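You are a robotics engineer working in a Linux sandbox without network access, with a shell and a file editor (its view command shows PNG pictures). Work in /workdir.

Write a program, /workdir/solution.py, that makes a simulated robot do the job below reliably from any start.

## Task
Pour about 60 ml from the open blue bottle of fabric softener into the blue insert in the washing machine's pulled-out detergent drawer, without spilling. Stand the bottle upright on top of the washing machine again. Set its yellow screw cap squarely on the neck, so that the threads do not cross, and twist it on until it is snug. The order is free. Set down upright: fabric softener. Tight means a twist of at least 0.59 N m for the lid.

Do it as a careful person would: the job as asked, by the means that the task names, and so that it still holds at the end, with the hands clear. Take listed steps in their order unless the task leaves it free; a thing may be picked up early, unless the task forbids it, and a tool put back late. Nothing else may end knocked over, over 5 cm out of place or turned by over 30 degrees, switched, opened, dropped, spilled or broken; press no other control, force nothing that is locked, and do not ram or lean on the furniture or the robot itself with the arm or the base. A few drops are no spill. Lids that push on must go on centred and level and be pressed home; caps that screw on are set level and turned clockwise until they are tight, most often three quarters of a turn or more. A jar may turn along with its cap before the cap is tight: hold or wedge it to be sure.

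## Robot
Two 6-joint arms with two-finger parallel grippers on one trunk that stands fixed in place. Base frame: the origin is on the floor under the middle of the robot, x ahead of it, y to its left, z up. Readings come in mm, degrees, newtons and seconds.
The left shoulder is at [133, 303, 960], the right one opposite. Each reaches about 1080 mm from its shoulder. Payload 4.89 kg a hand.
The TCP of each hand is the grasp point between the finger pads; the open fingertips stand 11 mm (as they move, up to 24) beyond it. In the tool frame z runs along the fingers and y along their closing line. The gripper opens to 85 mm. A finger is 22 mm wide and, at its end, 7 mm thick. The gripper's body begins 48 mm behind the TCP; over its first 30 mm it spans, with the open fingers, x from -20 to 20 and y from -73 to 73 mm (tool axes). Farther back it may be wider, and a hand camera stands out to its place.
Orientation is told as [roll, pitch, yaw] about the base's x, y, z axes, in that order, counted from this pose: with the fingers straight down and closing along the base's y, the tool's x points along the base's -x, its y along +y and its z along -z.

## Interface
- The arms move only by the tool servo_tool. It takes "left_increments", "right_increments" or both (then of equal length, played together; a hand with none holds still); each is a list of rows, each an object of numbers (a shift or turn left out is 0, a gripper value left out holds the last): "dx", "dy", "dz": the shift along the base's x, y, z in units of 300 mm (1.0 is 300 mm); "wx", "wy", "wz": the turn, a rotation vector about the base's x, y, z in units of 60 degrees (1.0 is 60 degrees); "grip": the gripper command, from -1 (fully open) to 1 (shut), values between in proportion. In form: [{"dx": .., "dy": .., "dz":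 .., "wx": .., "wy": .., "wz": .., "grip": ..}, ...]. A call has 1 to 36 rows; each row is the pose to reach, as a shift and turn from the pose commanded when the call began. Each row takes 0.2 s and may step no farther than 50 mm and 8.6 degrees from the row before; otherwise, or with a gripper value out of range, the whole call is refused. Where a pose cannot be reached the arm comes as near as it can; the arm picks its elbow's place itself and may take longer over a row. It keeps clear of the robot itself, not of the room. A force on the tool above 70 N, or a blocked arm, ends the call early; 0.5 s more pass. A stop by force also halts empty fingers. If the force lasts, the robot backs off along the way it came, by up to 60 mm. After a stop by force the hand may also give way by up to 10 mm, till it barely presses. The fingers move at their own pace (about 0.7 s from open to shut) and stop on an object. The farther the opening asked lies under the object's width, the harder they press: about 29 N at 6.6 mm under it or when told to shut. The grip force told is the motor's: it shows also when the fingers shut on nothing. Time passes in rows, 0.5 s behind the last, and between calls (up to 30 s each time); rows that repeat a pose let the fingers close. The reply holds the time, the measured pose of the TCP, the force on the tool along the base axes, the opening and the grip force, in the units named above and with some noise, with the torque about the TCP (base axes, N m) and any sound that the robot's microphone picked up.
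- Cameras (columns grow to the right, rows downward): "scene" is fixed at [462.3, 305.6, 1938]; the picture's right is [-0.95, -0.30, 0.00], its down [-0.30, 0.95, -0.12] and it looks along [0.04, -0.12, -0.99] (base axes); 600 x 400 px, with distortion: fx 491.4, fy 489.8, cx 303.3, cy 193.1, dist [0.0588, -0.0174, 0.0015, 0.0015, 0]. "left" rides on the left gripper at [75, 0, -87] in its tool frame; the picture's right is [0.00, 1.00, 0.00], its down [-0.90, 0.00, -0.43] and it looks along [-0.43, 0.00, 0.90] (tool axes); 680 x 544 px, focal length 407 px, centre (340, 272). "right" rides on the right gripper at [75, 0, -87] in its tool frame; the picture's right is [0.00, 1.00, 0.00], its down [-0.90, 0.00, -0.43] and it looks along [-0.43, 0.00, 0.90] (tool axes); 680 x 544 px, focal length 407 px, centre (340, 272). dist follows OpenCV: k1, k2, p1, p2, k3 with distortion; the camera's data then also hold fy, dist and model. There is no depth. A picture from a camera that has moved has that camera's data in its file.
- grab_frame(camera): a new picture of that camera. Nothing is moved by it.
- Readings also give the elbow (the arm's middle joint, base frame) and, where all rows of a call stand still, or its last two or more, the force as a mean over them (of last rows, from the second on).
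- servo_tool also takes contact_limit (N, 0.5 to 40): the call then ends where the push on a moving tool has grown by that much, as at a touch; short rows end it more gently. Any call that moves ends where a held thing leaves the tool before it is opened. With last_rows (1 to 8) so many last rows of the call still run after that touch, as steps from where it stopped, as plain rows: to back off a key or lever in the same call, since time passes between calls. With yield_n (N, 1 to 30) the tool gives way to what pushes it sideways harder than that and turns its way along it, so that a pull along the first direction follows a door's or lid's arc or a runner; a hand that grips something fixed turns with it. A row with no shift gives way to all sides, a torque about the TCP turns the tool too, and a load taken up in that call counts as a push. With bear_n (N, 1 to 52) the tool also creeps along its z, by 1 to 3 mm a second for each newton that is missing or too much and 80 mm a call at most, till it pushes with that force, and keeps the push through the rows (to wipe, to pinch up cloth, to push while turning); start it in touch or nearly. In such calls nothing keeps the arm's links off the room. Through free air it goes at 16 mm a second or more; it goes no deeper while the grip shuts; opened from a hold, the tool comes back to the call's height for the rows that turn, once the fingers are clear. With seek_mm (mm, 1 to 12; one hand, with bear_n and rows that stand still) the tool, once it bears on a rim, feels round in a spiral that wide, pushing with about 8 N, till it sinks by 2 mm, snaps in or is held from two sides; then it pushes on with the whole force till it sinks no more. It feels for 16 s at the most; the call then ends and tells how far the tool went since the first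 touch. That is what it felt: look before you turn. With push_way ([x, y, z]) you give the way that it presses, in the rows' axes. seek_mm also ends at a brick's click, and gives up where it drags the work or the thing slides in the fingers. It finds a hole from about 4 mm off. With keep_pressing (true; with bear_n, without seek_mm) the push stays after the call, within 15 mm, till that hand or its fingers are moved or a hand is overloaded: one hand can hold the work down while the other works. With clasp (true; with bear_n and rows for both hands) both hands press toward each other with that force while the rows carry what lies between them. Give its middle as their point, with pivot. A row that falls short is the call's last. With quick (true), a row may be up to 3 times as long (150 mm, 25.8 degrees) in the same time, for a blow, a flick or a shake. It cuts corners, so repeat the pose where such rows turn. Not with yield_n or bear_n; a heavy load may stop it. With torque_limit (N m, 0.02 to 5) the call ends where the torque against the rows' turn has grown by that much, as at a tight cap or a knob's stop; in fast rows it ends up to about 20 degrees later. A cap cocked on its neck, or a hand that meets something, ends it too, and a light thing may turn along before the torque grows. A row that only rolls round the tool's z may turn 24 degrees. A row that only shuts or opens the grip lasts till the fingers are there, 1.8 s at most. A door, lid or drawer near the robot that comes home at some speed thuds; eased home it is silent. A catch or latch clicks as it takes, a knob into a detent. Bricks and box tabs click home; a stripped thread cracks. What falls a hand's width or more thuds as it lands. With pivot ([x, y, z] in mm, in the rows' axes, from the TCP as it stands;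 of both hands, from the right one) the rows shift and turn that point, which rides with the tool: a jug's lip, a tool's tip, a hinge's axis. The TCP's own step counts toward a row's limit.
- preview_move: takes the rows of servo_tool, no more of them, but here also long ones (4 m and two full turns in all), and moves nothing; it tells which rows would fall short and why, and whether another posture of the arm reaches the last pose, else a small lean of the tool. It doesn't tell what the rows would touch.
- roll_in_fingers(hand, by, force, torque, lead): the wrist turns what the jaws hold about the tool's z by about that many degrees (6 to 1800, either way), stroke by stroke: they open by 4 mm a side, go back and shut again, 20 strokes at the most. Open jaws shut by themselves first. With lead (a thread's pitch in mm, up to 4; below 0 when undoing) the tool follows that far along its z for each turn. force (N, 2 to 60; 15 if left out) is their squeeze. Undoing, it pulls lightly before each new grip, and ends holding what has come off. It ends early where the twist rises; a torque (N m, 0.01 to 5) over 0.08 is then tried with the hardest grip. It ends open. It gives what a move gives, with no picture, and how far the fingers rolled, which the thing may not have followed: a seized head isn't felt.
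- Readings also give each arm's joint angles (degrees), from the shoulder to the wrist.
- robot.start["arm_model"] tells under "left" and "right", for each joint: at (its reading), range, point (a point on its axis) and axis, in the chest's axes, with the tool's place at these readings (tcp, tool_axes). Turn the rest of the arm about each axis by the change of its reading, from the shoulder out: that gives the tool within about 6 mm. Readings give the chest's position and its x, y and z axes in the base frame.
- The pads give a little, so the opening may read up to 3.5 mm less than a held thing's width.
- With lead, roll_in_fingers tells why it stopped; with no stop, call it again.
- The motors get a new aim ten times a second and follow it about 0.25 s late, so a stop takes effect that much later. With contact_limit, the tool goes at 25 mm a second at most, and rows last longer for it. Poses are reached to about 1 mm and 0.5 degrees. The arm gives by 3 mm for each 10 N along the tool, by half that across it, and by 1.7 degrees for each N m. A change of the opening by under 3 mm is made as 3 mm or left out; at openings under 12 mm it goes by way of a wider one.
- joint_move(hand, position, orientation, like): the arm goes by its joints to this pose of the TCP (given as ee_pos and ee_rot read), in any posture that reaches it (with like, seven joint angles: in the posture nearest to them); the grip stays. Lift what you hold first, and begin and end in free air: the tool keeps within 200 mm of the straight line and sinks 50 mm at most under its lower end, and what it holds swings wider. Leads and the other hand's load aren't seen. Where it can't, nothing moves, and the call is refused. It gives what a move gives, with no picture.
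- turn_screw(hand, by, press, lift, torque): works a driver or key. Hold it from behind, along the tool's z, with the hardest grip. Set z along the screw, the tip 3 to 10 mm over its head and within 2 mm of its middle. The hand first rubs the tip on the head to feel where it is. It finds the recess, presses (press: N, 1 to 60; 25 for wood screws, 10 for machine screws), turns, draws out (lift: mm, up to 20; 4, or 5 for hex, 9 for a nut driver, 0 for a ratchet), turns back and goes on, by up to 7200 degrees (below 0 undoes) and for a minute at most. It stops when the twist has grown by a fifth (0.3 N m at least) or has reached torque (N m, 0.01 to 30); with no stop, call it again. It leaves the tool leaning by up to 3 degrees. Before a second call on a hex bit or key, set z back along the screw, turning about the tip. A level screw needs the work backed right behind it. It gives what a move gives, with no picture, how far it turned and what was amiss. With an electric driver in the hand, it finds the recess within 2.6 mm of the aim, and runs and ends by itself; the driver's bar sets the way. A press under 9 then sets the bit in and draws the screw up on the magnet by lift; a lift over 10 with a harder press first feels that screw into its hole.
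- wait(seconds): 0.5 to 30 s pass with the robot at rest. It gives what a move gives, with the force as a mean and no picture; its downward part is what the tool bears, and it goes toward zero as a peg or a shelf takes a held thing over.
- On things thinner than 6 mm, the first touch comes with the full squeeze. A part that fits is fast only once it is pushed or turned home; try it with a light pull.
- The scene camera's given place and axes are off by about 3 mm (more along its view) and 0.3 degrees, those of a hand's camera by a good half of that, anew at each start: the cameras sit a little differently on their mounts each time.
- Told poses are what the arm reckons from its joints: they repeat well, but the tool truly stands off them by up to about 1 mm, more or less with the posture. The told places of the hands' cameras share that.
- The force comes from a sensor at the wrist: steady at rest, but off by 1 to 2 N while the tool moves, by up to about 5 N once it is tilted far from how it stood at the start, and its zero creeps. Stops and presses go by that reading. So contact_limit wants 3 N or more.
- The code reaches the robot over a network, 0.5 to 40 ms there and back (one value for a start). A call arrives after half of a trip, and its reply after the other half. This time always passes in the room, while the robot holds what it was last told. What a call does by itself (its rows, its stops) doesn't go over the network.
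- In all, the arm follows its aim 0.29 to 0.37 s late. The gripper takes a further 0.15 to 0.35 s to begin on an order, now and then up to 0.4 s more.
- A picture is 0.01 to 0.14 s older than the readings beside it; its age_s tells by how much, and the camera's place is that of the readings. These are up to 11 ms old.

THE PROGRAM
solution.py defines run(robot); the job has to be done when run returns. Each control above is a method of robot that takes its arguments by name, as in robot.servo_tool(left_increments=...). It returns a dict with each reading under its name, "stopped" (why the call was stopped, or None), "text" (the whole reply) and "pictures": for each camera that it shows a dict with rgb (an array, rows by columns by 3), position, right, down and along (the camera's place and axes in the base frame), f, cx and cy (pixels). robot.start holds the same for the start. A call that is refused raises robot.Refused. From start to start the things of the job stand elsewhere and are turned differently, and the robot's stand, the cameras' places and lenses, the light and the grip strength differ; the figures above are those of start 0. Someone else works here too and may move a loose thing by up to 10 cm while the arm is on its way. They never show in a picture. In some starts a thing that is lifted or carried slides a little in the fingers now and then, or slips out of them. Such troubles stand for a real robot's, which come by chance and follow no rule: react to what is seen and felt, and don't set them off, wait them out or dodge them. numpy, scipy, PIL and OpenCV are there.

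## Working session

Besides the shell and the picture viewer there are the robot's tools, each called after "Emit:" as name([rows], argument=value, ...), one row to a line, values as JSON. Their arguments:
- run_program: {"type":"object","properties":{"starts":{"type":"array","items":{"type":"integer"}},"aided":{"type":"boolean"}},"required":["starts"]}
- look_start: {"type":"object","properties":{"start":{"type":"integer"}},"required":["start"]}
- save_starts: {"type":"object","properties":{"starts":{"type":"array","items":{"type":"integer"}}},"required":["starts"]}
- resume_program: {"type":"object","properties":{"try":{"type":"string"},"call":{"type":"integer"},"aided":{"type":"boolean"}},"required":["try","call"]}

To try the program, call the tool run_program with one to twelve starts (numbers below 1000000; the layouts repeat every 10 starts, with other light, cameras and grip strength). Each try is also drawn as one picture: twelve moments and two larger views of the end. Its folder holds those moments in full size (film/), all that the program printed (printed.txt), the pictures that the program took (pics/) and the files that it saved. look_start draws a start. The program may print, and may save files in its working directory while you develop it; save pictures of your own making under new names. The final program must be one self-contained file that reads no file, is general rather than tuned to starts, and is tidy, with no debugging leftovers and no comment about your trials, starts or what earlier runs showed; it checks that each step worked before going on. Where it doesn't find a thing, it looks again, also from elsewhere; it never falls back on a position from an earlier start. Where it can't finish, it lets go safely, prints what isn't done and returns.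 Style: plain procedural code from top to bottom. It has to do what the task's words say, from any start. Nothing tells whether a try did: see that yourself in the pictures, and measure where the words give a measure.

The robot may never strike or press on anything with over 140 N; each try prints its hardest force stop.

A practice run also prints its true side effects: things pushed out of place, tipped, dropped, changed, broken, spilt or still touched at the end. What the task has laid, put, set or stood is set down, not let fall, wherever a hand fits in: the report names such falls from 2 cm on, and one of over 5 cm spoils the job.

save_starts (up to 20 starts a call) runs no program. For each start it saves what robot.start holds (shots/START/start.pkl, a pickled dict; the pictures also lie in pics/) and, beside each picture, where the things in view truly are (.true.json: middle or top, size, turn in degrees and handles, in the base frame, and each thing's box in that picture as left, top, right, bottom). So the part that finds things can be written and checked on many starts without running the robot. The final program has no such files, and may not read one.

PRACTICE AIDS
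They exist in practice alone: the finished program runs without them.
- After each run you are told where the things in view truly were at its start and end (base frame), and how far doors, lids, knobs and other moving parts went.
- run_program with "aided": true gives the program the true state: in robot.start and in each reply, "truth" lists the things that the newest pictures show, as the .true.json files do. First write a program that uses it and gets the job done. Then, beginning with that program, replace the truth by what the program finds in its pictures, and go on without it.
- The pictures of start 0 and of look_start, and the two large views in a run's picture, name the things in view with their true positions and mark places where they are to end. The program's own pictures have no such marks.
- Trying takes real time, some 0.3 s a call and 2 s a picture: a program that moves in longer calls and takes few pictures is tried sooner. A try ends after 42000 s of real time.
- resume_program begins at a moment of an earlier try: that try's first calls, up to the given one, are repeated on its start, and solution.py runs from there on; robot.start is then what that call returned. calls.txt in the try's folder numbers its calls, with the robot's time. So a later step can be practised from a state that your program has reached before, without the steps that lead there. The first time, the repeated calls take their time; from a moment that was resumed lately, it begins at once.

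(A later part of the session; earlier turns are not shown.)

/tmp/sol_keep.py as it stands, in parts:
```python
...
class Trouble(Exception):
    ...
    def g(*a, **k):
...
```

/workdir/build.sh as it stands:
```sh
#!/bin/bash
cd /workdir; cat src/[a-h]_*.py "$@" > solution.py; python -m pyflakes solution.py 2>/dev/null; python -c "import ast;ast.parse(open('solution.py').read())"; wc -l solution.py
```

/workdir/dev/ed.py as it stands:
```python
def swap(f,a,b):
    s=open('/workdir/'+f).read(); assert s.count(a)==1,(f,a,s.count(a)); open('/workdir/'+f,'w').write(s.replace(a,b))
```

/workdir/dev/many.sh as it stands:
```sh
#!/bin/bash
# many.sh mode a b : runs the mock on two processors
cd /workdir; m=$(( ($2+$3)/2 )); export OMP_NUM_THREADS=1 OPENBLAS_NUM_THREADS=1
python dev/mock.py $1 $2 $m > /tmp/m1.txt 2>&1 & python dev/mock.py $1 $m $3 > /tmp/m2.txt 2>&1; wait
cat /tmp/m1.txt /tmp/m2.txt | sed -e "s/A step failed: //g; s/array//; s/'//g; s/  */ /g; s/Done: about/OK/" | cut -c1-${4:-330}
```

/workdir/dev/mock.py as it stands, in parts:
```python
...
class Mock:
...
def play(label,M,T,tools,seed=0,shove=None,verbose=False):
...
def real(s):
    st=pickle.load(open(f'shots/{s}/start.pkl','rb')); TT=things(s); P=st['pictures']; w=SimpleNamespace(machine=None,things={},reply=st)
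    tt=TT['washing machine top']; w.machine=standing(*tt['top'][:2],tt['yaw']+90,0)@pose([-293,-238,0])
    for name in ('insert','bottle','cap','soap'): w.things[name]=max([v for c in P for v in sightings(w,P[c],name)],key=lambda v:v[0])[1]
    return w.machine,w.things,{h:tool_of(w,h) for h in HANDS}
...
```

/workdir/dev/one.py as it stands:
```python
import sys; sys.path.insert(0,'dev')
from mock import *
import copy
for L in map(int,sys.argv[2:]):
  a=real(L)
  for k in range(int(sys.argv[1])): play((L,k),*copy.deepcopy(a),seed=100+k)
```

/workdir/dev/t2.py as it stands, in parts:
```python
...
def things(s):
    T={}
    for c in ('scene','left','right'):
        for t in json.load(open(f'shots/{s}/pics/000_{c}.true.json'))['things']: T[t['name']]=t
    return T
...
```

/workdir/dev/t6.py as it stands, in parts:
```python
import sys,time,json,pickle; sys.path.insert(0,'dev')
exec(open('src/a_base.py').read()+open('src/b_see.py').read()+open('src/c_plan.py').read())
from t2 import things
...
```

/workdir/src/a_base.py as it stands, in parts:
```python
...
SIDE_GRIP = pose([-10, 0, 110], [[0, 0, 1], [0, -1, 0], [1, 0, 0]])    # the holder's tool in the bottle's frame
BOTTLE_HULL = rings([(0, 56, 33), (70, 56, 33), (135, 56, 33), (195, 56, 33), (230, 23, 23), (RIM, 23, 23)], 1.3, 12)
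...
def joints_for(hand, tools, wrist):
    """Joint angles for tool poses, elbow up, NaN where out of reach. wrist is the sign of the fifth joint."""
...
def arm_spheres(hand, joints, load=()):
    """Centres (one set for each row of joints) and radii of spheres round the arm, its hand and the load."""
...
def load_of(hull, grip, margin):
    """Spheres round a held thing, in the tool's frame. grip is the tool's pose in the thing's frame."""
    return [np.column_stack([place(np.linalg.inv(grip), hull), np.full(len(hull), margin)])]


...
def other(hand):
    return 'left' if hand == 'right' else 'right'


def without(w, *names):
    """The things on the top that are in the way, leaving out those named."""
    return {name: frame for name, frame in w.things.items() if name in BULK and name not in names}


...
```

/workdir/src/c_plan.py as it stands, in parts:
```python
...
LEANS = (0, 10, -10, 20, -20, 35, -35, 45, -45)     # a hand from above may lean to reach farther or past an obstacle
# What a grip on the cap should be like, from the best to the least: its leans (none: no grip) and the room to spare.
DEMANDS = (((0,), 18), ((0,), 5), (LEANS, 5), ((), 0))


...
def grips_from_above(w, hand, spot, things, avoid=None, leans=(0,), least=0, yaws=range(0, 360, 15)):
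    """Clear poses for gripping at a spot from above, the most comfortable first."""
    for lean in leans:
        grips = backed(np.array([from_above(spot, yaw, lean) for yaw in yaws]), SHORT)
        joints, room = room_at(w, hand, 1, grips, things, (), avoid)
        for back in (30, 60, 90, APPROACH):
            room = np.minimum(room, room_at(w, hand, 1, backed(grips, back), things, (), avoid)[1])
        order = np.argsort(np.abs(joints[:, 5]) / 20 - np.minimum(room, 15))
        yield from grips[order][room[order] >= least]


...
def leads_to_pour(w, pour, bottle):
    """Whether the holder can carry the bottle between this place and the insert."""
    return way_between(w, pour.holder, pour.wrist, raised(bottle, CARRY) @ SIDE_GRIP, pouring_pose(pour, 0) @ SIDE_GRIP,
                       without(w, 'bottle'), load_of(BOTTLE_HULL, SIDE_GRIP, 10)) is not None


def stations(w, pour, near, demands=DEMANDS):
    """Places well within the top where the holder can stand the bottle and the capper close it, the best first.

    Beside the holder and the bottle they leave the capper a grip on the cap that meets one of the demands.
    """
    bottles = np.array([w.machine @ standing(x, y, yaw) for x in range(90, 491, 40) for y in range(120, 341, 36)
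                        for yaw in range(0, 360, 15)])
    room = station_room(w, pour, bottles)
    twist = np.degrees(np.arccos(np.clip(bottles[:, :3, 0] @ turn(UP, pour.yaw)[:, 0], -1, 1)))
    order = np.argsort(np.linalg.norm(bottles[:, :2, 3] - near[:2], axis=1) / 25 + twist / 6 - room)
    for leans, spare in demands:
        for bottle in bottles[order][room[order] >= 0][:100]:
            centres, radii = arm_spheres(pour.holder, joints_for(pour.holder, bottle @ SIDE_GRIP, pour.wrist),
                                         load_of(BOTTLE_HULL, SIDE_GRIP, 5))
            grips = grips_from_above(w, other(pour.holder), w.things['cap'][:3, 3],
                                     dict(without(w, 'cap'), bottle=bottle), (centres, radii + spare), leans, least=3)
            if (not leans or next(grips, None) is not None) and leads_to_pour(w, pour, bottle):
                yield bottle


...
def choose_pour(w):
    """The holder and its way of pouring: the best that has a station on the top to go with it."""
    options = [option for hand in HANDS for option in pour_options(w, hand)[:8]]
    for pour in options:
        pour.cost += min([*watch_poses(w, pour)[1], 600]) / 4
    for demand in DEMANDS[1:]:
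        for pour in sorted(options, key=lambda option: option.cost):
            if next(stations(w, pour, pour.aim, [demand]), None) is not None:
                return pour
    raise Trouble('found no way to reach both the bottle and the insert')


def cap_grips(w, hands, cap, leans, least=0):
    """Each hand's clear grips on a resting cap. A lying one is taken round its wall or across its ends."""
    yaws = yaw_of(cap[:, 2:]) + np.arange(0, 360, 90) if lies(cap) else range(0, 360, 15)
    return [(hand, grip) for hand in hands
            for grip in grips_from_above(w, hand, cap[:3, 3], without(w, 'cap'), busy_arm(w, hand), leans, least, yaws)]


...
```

```bash
cd /workdir; python - <<'E'
import sys; sys.path.insert(0,'dev')
from ed import swap
swap('src/c_plan.py','''# What a grip on the cap should be like, from the best to the least: its leans (none: no grip) and the room to spare.
DEMANDS = (((0,), 18), ((0,), 5), (LEANS, 5), ((), 0))
''','''# The grips on the cap (their leans, the room round them) that the holder should leave free, from the most to none.
DEMANDS = ([((0,), 9)], [((0,), 2), (LEANS, 9)], [(LEANS, 9)], [(LEANS, 2)], [])
''')
swap('src/c_plan.py','''    Beside the holder and the bottle they leave the capper a grip on the cap that meets one of the demands.
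    """
''','''    Beside the holder and the bottle they leave the capper the grips on the cap that one of the demands asks for.
    """
    def leaves_grip(bottle, leans, least):
        centres, radii = arm_spheres(pour.holder, joints_for(pour.holder, bottle @ SIDE_GRIP, pour.wrist),
                                     load_of(BOTTLE_HULL[::3], SIDE_GRIP, 5))
        grips = grips_from_above(w, other(pour.holder), w.things['cap'][:3, 3], dict(without(w, 'cap'), bottle=bottle),
                                 (centres, radii + least), leans, least)
        return next(grips, None) is not None

''')
s=open('src/c_plan.py').read(); i=s.index("    for leans, spare in demands:"); j=s.index("                yield bottle\n")
s=s[:i]+'''    for demand in demands:
        if not all(cap_grips(w, [other(pour.holder)], w.things['cap'], *need, alone=True) for need in demand):
            continue
        for bottle in bottles[order][room[order] >= 0][:200]:
            if all(leaves_grip(bottle, *need) for need in demand) and leads_to_pour(w, pour, bottle):
'''.replace("""        if not all(cap_grips(w, [other(pour.holder)], w.things['cap'], *need, alone=True) for need in demand):
            continue
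""","")+s[j:]
open('src/c_plan.py','w').write(s)
swap('src/c_plan.py','for demand in DEMANDS[1:]:','for demand in ([((0,), 2)], *DEMANDS[-2:]):')
swap('src/c_plan.py','np.abs(joints[:, 5]) / 20 - np.minimum(room, 15)','np.abs(joints[:, 5]) / 20 - np.minimum(room, 12)')
E
./build.sh; export OMP_NUM_THREADS=1 OPENBLAS_NUM_THREADS=1; (python dev/one.py 10 2 > /tmp/m1.txt & python dev/one.py 10 12 > /tmp/m2.txt; wait); cat /tmp/m1.txt /tmp/m2.txt | sed -e "s/A step failed: //g; s/array//; s/'//g; s/  */ /g; s/Done: about/OK/" | cut -c1-260; time dev/many.sh real 0 40 300 | grep -v "cpu . .*hands ([0-9].*\[\(b, \)*OK"
```

```text
1508 solution.py
(2, 0) t 308 cpu 8 looks 28 (right, 30, 1, -1, 868) station [213. 165.] 30 ml 59 hands (14, 11) worst (-5.5, right, servo, ([ 526., -132., 875.]), 129) [OK 59 ml] 
(2, 1) t 336 cpu 20 looks 30 (right, 30, 1, -1, 868) station [254. 129.] 30 ml 59 hands (57, 323) worst (-4.9, right, servo, ([ 525., -132., 875.]), 182) [c0, OK 58 ml] 
(2, 2) t 366 cpu 21 looks 33 (right, 15, 1, -1, 876) station [175. 154.] 30 ml 58 hands (60, 11) worst (-0.7, right, servo, ([ 436., 112., 1065.]), 12) [c0, OK 59 ml] 
(2, 3) t 340 cpu 8 looks 31 (right, 15, 1, -1, 876) station [208. 190.] 30 ml 58 hands (52, 11) worst (-2.4, left, servo, ([804., 215., 886.]), 264) [OK 58 ml] 
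(2, 4) t 322 cpu 18 looks 30 (right, 30, 1, -1, 868) station [129. 125.] 30 ml 59 hands (31, 209) worst (-5.1, right, servo, ([ 526., -132., 875.]), 153) [c0, OK 59 ml] 
(2, 5) t 337 cpu 7 looks 31 (right, 15, 1, -1, 868) station [213. 168.] 30 ml 57 hands (53, 11) worst (-4.0, left, servo, ([804., 217., 878.]), 263) [OK 57 ml] 
(2, 6) t 323 cpu 20 looks 30 (right, 15, 1, -1, 868) station [169. 161.] 30 ml 58 hands (45, 11) worst (-2.6, right, servo, ([ 488., -145., 874.]), 124) [c0, OK 58 ml] 
(2, 7) t 361 cpu 20 looks 33 (right, 15, 1, -1, 868) station [176. 160.] 30 ml 57 hands (50, 11) worst (-2.0, right, servo, ([ 486., -145., 885.]), 181) [c0, OK 57 ml] 
(2, 8) t 337 cpu 18 looks 30 (right, 30, 1, -1, 876) station [289. 165.] 30 ml 59 hands (10, 11) worst (-0.9, right, servo, ([ 526., -132., 883.]), 129) [c0, OK 59 ml] 
(2, 9) t 348 cpu 18 looks 33 (right, 15, 1, -1, 868) station [170. 161.] 30 ml 57 hands (51, 11) worst (-4.2, right, servo, ([ 486., -146., 877.]), 124) [c0, OK 57 ml] 
(12, 0) t 333 cpu 21 looks 30 (right, 15, 1, -1, 868) station [253. 129.] 30 ml 59 hands (27, 10) worst (-4.2, right, servo, ([ 486., -143., 875.]), 74) [c0, OK 59 ml] 
(12, 1) t 332 cpu 21 looks 30 (right, 15, 1, -1, 868) station [174. 165.] 30 ml 59 hands (66, 321) worst (-3.9, right, servo, ([ 485., -144., 875.]), 185) [c0, OK 58 ml] 
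(12, 2) t 349 cpu 19 looks 33 (right, 30, 1, -1, 884) station [175. 154.] 30 ml 58 hands (63, 234) worst (-0.0, right, servo, ([513., 221., 960.]), 345) [c0, OK 59 ml] 
(12, 3) t 343 cpu 18 looks 33 (right, 45, -1, -1, 892) station [208. 154.] 45 ml 58 hands (13, 10) worst (-2.6, right, servo, ([332., 122., 900.]), 99) [c0, OK 58 ml] 
(12, 4) t 326 cpu 21 looks 30 (right, 15, 1, -1, 868) station [129. 125.] 30 ml 59 hands (23, 10) worst (-6.5, right, servo, ([ 486., -143., 876.]), 183) [c0, OK 59 ml] 
(12, 5) t 341 cpu 8 looks 31 (right, 15, 1, -1, 868) station [213. 168.] 30 ml 57 hands (23, 10) worst (-3.9, left, servo, ([808., 220., 878.]), 265) [OK 57 ml] 
(12, 6) t 326 cpu 21 looks 30 (right, 30, 1, -1, 876) station [129. 125.] 30 ml 58 hands (56, 317) worst (-3.5, right, servo, ([ 527., -129., 882.]), 122) [c0, OK 58 ml] 
(12, 7) t 357 cpu 17 looks 33 (right, 15, 1, -1, 868) station [176. 160.] 30 ml 57 hands (66, 345) worst (-4.2, right, servo, ([ 486., -143., 875.]), 132) [c0, OK 57 ml] 
(12, 8) t 344 cpu 18 looks 30 (right, 15, 1, -1, 876) station [289. 165.] 30 ml 59 hands (66, 332) worst (-0.0, right, servo, ([627., 232., 960.]), 340) [c0, OK 59 ml] 
(12, 9) t 363 cpu 21 looks 33 (right, 15, 1, -1, 868) station [130. 125.] 30 ml 57 hands (20, 10) worst (-3.6, right, servo, ([ 486., -143., 876.]), 207) [c0, OK 57 ml] 
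2 t 354 cpu 20 looks 33 (right, 30, 1, -1, 868) station [173. 163.] 30 ml 58 hands (50, 11) worst (-7.4, right, servo, ([ 527., -132., 877.]), 70) [c0, OK 58 ml] 
8 t 348 cpu 6 looks 33 (right, 150, -1, 1, 884) station [ 94. 130.] -30 ml 58 hands (-3, 278) worst (-2.6, right, servo, ([ 323., -115., 890.]), 115) [b, OK 58 ml] 
12 t 362 cpu 21 looks 33 (right, 15, 1, -1, 876) station [165. 162.] 30 ml 59 hands (19, 10) worst (-1.2, right, servo, ([ 485., -144., 884.]), 74) [c0, OK 58 ml] 
18 t 344 cpu 5 looks 33 (right, 150, -1, 1, 884) station [ 92. 132.] -30 ml 58 hands (-2, 274) worst (-2.4, left, servo, ([ 638., 209., 1063.]), 274) [b, OK 58 ml] 
31 t 345 cpu 7 looks 31 (right, 45, 1, -1, 868) station [211. 203.] 45 ml 59 hands (25, 11) worst (-0.0, right, servo, ([551., 268., 960.]), 341) [c0, OK 58 ml] 
32 t 341 cpu 20 looks 32 (right, 15, 1, -1, 876) station [172. 154.] 30 ml 59 hands (67, 10) worst (-0.0, right, servo, ([510., 221., 960.]), 338) [OK 58 ml] 
36 t 383 cpu 7 looks 36 (right, 15, 1, -1, 876) station [210. 194.] 30 ml 58 hands (62, 291) worst (-1.3, right, servo, ([ 532., -142., 885.]), 90) [b, c0, OK 58 ml] 
38 t 367 cpu 6 looks 36 (right, 150, -1, 1, 884) station [ 94. 126.] -30 ml 58 hands (-2, 297) worst (-2.4, left, servo, ([ 630., 188., 1103.]), 297) [b, c0, OK 57 ml] 
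39 t 384 cpu 7 looks 36 (right, 45, 1, -1, 868) station [218. 232.] 45 ml 57 hands (32, 261) worst (-0.4, right, servo, ([ 561., -130., 876.]), 174) [b, c0, OK 57 ml] 
real	2m54.114s
user	5m4.938s
sys	0m25.987s
```

```bash
cd /workdir; python - <<'E'
import sys; sys.path.insert(0,'dev')
from mock import *
import mock
old=Mock.check; best=[1e9]
def check(s,h,q,tag):
    old(s,h,q,tag); a=arm_spheres(h,q); o=other(h); b=arm_spheres(o,joints_for(o,s.tool[o],s.wrist[o])); g=np.linalg.norm(a[0][0][:,None]-b[0][0][None],axis=2)-a[1][:,None]-b[1]
    if g.min()<2 and s.t>3: print(round(s.t),h,np.unravel_index(g.argmin(),g.shape),g.min().round(1),s.tool[h][:3,3],s.tool[o][:3,3])
Mock.check=check; play(8,*real(8),seed=8)
E
time DROPS=1 dev/many.sh real 0 30 330
```

```text
278 left (np.int64(23), np.int64(13)) -2.4 [ 641.  206. 1063.] [399. 197. 960.]
278 left (np.int64(23), np.int64(13)) -2.6 [ 616.  205. 1076.] [399. 197. 960.]
8 t 348 cpu 6 looks 33 ('right', 150, -1, 1, 884) station [ 94. 130.] -30 ml 58 hands (-3, 278) worst (-2.6, 'right', 'servo', array([ 323., -115.,  890.]), 115) ['b', 'Done: about 58 ml'] 
0 t 483 cpu 12 looks 47 (right, 30, 1, -1, 884) station [253. 159.] -150 ml 57 hands (7, 33) worst (-1.4, right, servo, ([ 466., 256., 1066.]), 324) [b, DROP u536 v178 tip90 soap224 bot323, c90, c0, OK 57 ml] 
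1 t 499 cpu 15 looks 46 (right, 45, 1, -1, 868) station [253. 163.] 45 ml 57 hands (-3, 319) worst (-3.4, left, servo, ([ 829., 190., 1009.]), 319) [DROP u454 v43 tip180 soap322 bot288, c90, c90, c0, OK 57 ml] 
2 t 476 cpu 23 looks 47 (right, 30, 1, -1, 868) station [253. 164.] 30 ml 58 hands (5, 362) worst (-7.4, right, servo, ([ 527., -132., 877.]), 70) [c0, DROP u555 v202 tip90 soap120 bot384, c90, c0, OK 58 ml] 
3 t 478 cpu 10 looks 47 (right, 30, 1, -1, 868) station [168. 194.] -150 ml 59 hands (-10, 324) worst (-10.2, right, joint, ([ 72., 137., 910.]), 324) [b, DROP u511 v164 tip90 soap172 bot304, c90, c0, OK 58 ml] 
4 t 502 cpu 13 looks 46 (right, 30, 1, -1, 868) station [171. 192.] 30 ml 58 hands (-3, 324) worst (-3.2, left, servo, ([ 817., 182., 1009.]), 324) [b, DROP u393 v198 tip180 soap158 bot182, c90, c90, c0, OK 58 ml] 
5 t 443 cpu 12 looks 44 (right, 45, 1, -1, 868) station [246. 202.] -135 ml 58 hands (3, 299) worst (-0.9, right, joint, ([493., 134., 932.]), 297) [b, DROP u411 v228 tip90 soap137 bot206, c90, c0, OK 57 ml] 
6 t 519 cpu 11 looks 48 (right, 30, 1, -1, 868) station [256. 235.] 30 ml 57 hands (1, 374) worst (-10.6, right, servo, ([ 573., -127., 877.]), 198) [b, DROP u589 v133 tip90 soap217 bot379, c90, c0, c0, OK 57 ml] 
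7 t 453 cpu 10 looks 46 (left, -45, 1, -1, 884) station [295. 196.] -180 ml 57 hands (31, 35) worst (-0.0, left, servo, ([637., -45., 960.]), 450) [b, DROP u484 v205 tip90 soap141 bot189, c90, c0, OK 57 ml] 
8 t 424 cpu 10 looks 44 (right, 150, -1, 1, 884) station [ 92. 129.] -30 ml 58 hands (-3, 355) worst (-3.0, left, servo, ([ 630., 191., 1103.]), 355) [b, DROP u458 v140 tip90 soap265 bot365, c0, OK 58 ml] 
9 t 469 cpu 12 looks 43 (right, 45, 1, -1, 868) station [170. 197.] -135 ml 58 hands (11, 356) worst (-15.0, right, joint, ([ 583., 200., 1150.]), 366) [b, DROP u364 v141 tip90 soap224 bot163, c90, c0, OK 58 ml] 
10 t 433 cpu 9 looks 41 (right, 15, 1, -1, 868) station [254. 237.] -150 ml 58 hands (-3, 329) worst (-8.1, right, servo, ([ 505., -138., 876.]), 149) [b, DROP u518 v190 tip90 soap207 bot305, c0, OK 58 ml] 
11 t 444 cpu 11 looks 44 (right, 45, 1, -1, 868) station [249. 165.] 45 ml 59 hands (2, 330) worst (-0.0, right, servo, ([590., 230., 960.]), 440) [DROP u472 v234 tip90 soap181 bot265, c90, c0, OK 58 ml] 
12 t 574 cpu 24 looks 49 (right, 15, 1, -1, 876) station [166. 198.] 30 ml 59 hands (9, 457) worst (-6.5, right, servo, ([642., 188., 947.]), 402) [c0, DROP u247 v156 tip180 soap211 bot82, c90, c90, c0, OK 58 ml] 
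13 t 470 cpu 10 looks 43 (right, 30, 1, -1, 868) station [330. 232.] -150 ml 59 hands (-2, 313) worst (-2.8, left, servo, ([ 540., 327., 1060.]), 347) [b, DROP u369 v103 tip90 soap272 bot184, c90, c0, OK 59 ml] 
14 t 494 cpu 12 looks 46 (right, 45, 1, -1, 868) station [173. 202.] 45 ml 59 hands (11, 377) worst (-6.0, right, servo, ([ 612., -123., 877.]), 206) [b, DROP u449 v126 tip180 soap245 bot249, c90, c90, c0, OK 59 ml] 
15 t 460 cpu 13 looks 47 (right, 45, 1, -1, 868) station [252. 191.] 45 ml 61 hands (28, 235) worst (-0.3, left, servo, ([831., 335., 897.]), 334) [DROP u395 v299 tip90 soap81 bot211, c-, b, c90, c0, OK 60 ml] 
16 t 534 cpu 13 looks 48 (right, 30, 1, -1, 884) station [248. 228.] 30 ml 57 hands (0, 341) worst (-1.4, right, servo, ([535., 178., 911.]), 422) [b, DROP u525 v159 tip90 soap179 bot318, c90, c0, c0, OK 57 ml] 
17 t 378 cpu 7 looks 39 (left, -45, 1, -1, 876) station [288. 197.] -180 ml 59 hands (50, 363) worst (-1.6, left, servo, ([ 205., -210., 885.]), 98) [b, DROP u435 v151 tip0 soap190 bot156, OK 59 ml] 
18 t 387 cpu 6 looks 42 (right, 150, -1, 1, 884) station [ 92. 132.] -30 ml 58 hands (1, 305) worst (-0.5, right, servo, ([ 325., -117., 892.]), 162) [b, DROP u512 v127 tip0 soap284 bot419, OK 58 ml] 
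19 t 498 cpu 11 looks 46 (right, 45, 1, -1, 868) station [287. 165.] 45 ml 58 hands (7, 372) worst (-3.6, left, servo, ([851., 248., 970.]), 328) [b, DROP u436 v275 tip90 soap79 bot240, c90, c0, OK 58 ml] 
20 t 504 cpu 13 looks 48 (right, 60, 1, -1, 868) station [168. 196.] 60 ml 58 hands (-4, 327) worst (-4.8, right, servo, ([602., -71., 876.]), 228) [b, DROP u416 v135 tip180 soap207 bot217, c90, c90, c0, OK 58 ml] 
21 t 429 cpu 10 looks 42 (right, 45, 1, -1, 868) station [286. 161.] 45 ml 60 hands (19, 278) worst (-0.0, right, servo, ([626., 226., 960.]), 426) [DROP u524 v115 tip90 soap301 bot329, c0, OK 60 ml] 
22 t 423 cpu 10 looks 42 (right, 30, 1, -1, 868) station [335. 123.] 45 ml 58 hands (-2, 310) worst (-12.0, right, servo, ([507., 214., 960.]), 323) [DROP u415 v188 tip90 soap55 bot160, c0, OK 58 ml] 
23 t 413 cpu 7 looks 44 (right, 45, 1, -1, 868) station [253. 238.] -135 ml 60 hands (40, 259) worst (-8.1, left, servo, ([856., 311., 995.]), 307) [b, DROP u547 v55 tip0 soap283 bot365, c0, OK 60 ml] 
24 t 482 cpu 11 looks 47 (right, 45, 1, -1, 868) station [164. 203.] 45 ml 58 hands (2, 368) worst (-7.2, right, servo, ([ 612., -123., 877.]), 96) [b, DROP u484 v291 tip90 soap166 bot293, c90, c0, OK 58 ml] 
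25 t 461 cpu 12 looks 47 (right, 45, 1, -1, 868) station [249. 171.] -135 ml 58 hands (3, 347) worst (-0.0, right, servo, ([588., 236., 960.]), 458) [b, DROP u546 v213 tip90 soap250 bot338, c90, c0, OK 58 ml] 
26 t 525 cpu 13 looks 48 (right, 15, 1, -1, 868) station [328. 167.] 15 ml 57 hands (-19, 419) worst (-18.9, right, joint, ([225., 304., 993.]), 419) [b, DROP u376 v168 tip180 soap229 bot171, c90, c90, c0, OK 57 ml] 
27 t 452 cpu 10 looks 47 (left, -45, 1, -1, 884) station [294. 196.] -180 ml 60 hands (30, 35) worst (-0.0, left, servo, ([636., -44., 960.]), 448) [b, DROP u468 v192 tip90 soap155 bot213, c90, c0, OK 60 ml] 
28 t 425 cpu 10 looks 44 (right, 150, -1, 1, 884) station [ 85. 126.] -30 ml 59 hands (4, 291) worst (-1.3, right, servo, ([ 323., -116., 891.]), 143) [b, DROP u307 v58 tip90 soap372 bot233, c0, c0, OK 59 ml] 
29 t 418 cpu 7 looks 45 (right, 30, 1, -1, 868) station [249. 238.] -150 ml 58 hands (-6, 29) worst (-5.6, right, joint, ([ 196., 269., 1269.]), 29) [b, DROP u391 v259 tip0 soap113 bot190, c0, OK 59 ml] 
real	3m25.663s
user	5m43.136s
sys	0m19.117s
```

```bash
cd /workdir && ls && cat build.sh && wc -l src/* && cat dev/trace.py && ls runs | tail -8
```

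```text
build.sh
dev
keep
pics
runs
shots
solution.py
src
start0
#!/bin/bash
cd /workdir; cat src/[a-h]_*.py "$@" > solution.py; python -m pyflakes solution.py 2>/dev/null; python -c "import ast;ast.parse(open('solution.py').read())"; wc -l solution.py
  299 src/a_base.py
  218 src/b_see.py
  283 src/c_plan.py
  113 src/d_move.py
  223 src/e_steps.py
  181 src/f_pour.py
  118 src/g_cap.py
   73 src/h_run.py
 1508 total


# ======== development tracing (not part of the final program)
import functools, time as _time
np.set_printoptions(precision=1, suppress=True, linewidth=220)
_W = {}
def _fmt(v):
    if isinstance(v, np.ndarray) and v.shape == (4, 4): return '<%s yaw %.0f%s>' % (v[:3, 3], yaw_of(v), ' axis %s' % v[:3, 2] if v[2, 2] < .9 else '')
    if isinstance(v, tuple): return '(' + ', '.join(map(_fmt, v)) + ')'
    if isinstance(v, SimpleNamespace): return '%s yaw %.0f side %d wrist %d aim %s lip %.0f' % (v.holder, v.yaw, v.side, v.wrist, v.aim[:2], v.heights[-1])
    if isinstance(v, list): return '[%d]' % len(v)
    if isinstance(v, (float, np.floating)): return '%.3f' % v
    return str(v)
def _truth():
    return ' '.join('%s%s/%s/%s' % (t['name'][:3], t['centre'], t.get('yaw'), t.get('tilt')) for t in _W.get('truth', []) if t['name'] in ('lid', 'fabric softener'))
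def _trace(name, extra=None):
    f = globals()[name]
    @functools.wraps(f)
    def g(*a, **k):
        if a and isinstance(a[0], SimpleNamespace) and hasattr(a[0], 'reply'): _W['w'] = a[0]
        w = _W['w']
        try:
            r = f(*a, **k)
        except Exception as e:
            print('%6.1f %s FAILED %r' % (w.reply['time_s'], name, e)); raise
        print('%6.1f %s %s -> %s %s' % (w.reply['time_s'], name, [x for x in a if isinstance(x, str)] or '', _fmt(r), extra(w, a) if extra else ''))
        return r
    globals()[name] = g
_look = look
def look(w, *cameras):
    out = []
    for c in cameras:
        r = w.robot.grab_frame(camera=c); _W['truth'] = r.get('truth', []); out.append(r['pictures'][c])
    return out
_servo = servo
def servo(w, hand, rows, **o):
    r = _servo(w, hand, rows, **o)
    if r or 'bear_n' in o or 'sound' in w.reply['text'] or 'heard' in w.reply['text']:
        print('%6.1f   servo %s %s p %s F %s gap %s | %s' % (w.reply['time_s'], hand, o, w.reply[hand + '_ee_pos'], w.reply.get(hand + '_mean force', w.reply[hand + '_contact_force']), w.reply[hand + '_finger_gap'], ' / '.join(l[:110] for l in w.reply['text'].split('\n') if not l.startswith(('left_', 'right_', 'time', 'chest')) and 'joints allow' not in l)))
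    return r
_fit = fit_outline
def fit_outline(*a):
    r = _fit(*a); _W['share'] = r[1]; return r
_trace('survey', lambda w, a: {k: _fmt(v) for k, v in w.things.items()})
_trace('has_stayed', lambda w, a: _fmt(w.things[a[2]]) + ' share %.2f ' % _W.get('share', 0) + _truth())
_trace('check_hold', lambda w, a: 'share %.2f lever %.1f used %.1f slides %d lip error %s' % (_W['share'], SENSOR + balance_in(w.hold)[2], SENSOR + w.balance[2], w.slides, place(SIDE_GRIP @ np.linalg.inv(w.hold), [[0, 0, RIM]])[0] - [0, 0, RIM]) + _truth())
_trace('aim_at_insert', lambda w, a: _fmt(w.things['insert']) + ' share %.2f' % _W['share'])
_trace('cap_in_hand', lambda w, a: 'share %.2f ' % _W['share'] + _truth())
_trace('set_grip', lambda w, a: w.reply[a[1] + '_grasp_force'] if a[2] > 0 else '')
_trace('tighten_cap', lambda w, a: (w.reply['left_torque'], w.reply['right_torque'], w.reply[other(w.pour.holder) + '_ee_pos']))
_trace('follow_stream', lambda w, a: 'tilt %.2f poured %.1f' % (tilt_of(w), w.poured))
_trace('pour_once', lambda w, a: 'asked %.2f poured %.1f real %.0f' % (a[1], w.poured, _time.time() % 1e5))
_trace('weigh', lambda w, a: 'tilt %.1f tare %.0f gap %.1f' % (tilt_of(w), w.tare, w.reply[w.pour.holder + '_finger_gap']))
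_trace('seat_cap', lambda w, a: 'mouth ' + _fmt(_W.get('mouth')))
_mouth = mouth_in
def mouth_in(*a):
    r = _mouth(*a); _W['mouth'] = r if r is not None else _W.get('mouth'); return r
for _n in ('carry_bottle', 'pour_into_insert', 'choose_pour', 'find', 'move_over_top', 'take_bottle', 'stand_bottle', 'take_cap', 'put_back'): _trace(_n)
_lo = load_on
def load_on(w):
    r = _lo(w); h = w.pour.holder
    if hasattr(w, 'hold') and tilt_of(w) > 80: print('%6.1f   still tilt %.2f F %.1f W %.1f' % (w.reply['time_s'], tilt_of(w), w.reply.get(h + '_mean force', [0, 0, 0])[2] / ML, r))
    return r
_stand = stand_bottle
def stand_bottle(w):
    look(w, other(w.pour.holder)); _stand(w)
_weigh = weigh
_FZ = []; _WW = []
_lo2 = load_on
def load_on(w):
    _FZ.append(w.reply.get(w.pour.holder + '_mean force', [0, 0, 0])[2] / ML); _WW.append(_lo2(w)); return _WW[-1]
def weigh(w, count):
    r = _weigh(w, count)
    if count > 5: print('       DIAG force %.1f sd %.0f, torque sd %.1f' % (np.mean(_FZ[-count:]), np.std(_FZ[-count:]), np.std(_WW[-count:])), np.round(_WW[-count:]))
    return r
039_start74
040_start71
040_start72
041_start71
042_start71
043_start71
044_start71
045_start71
```

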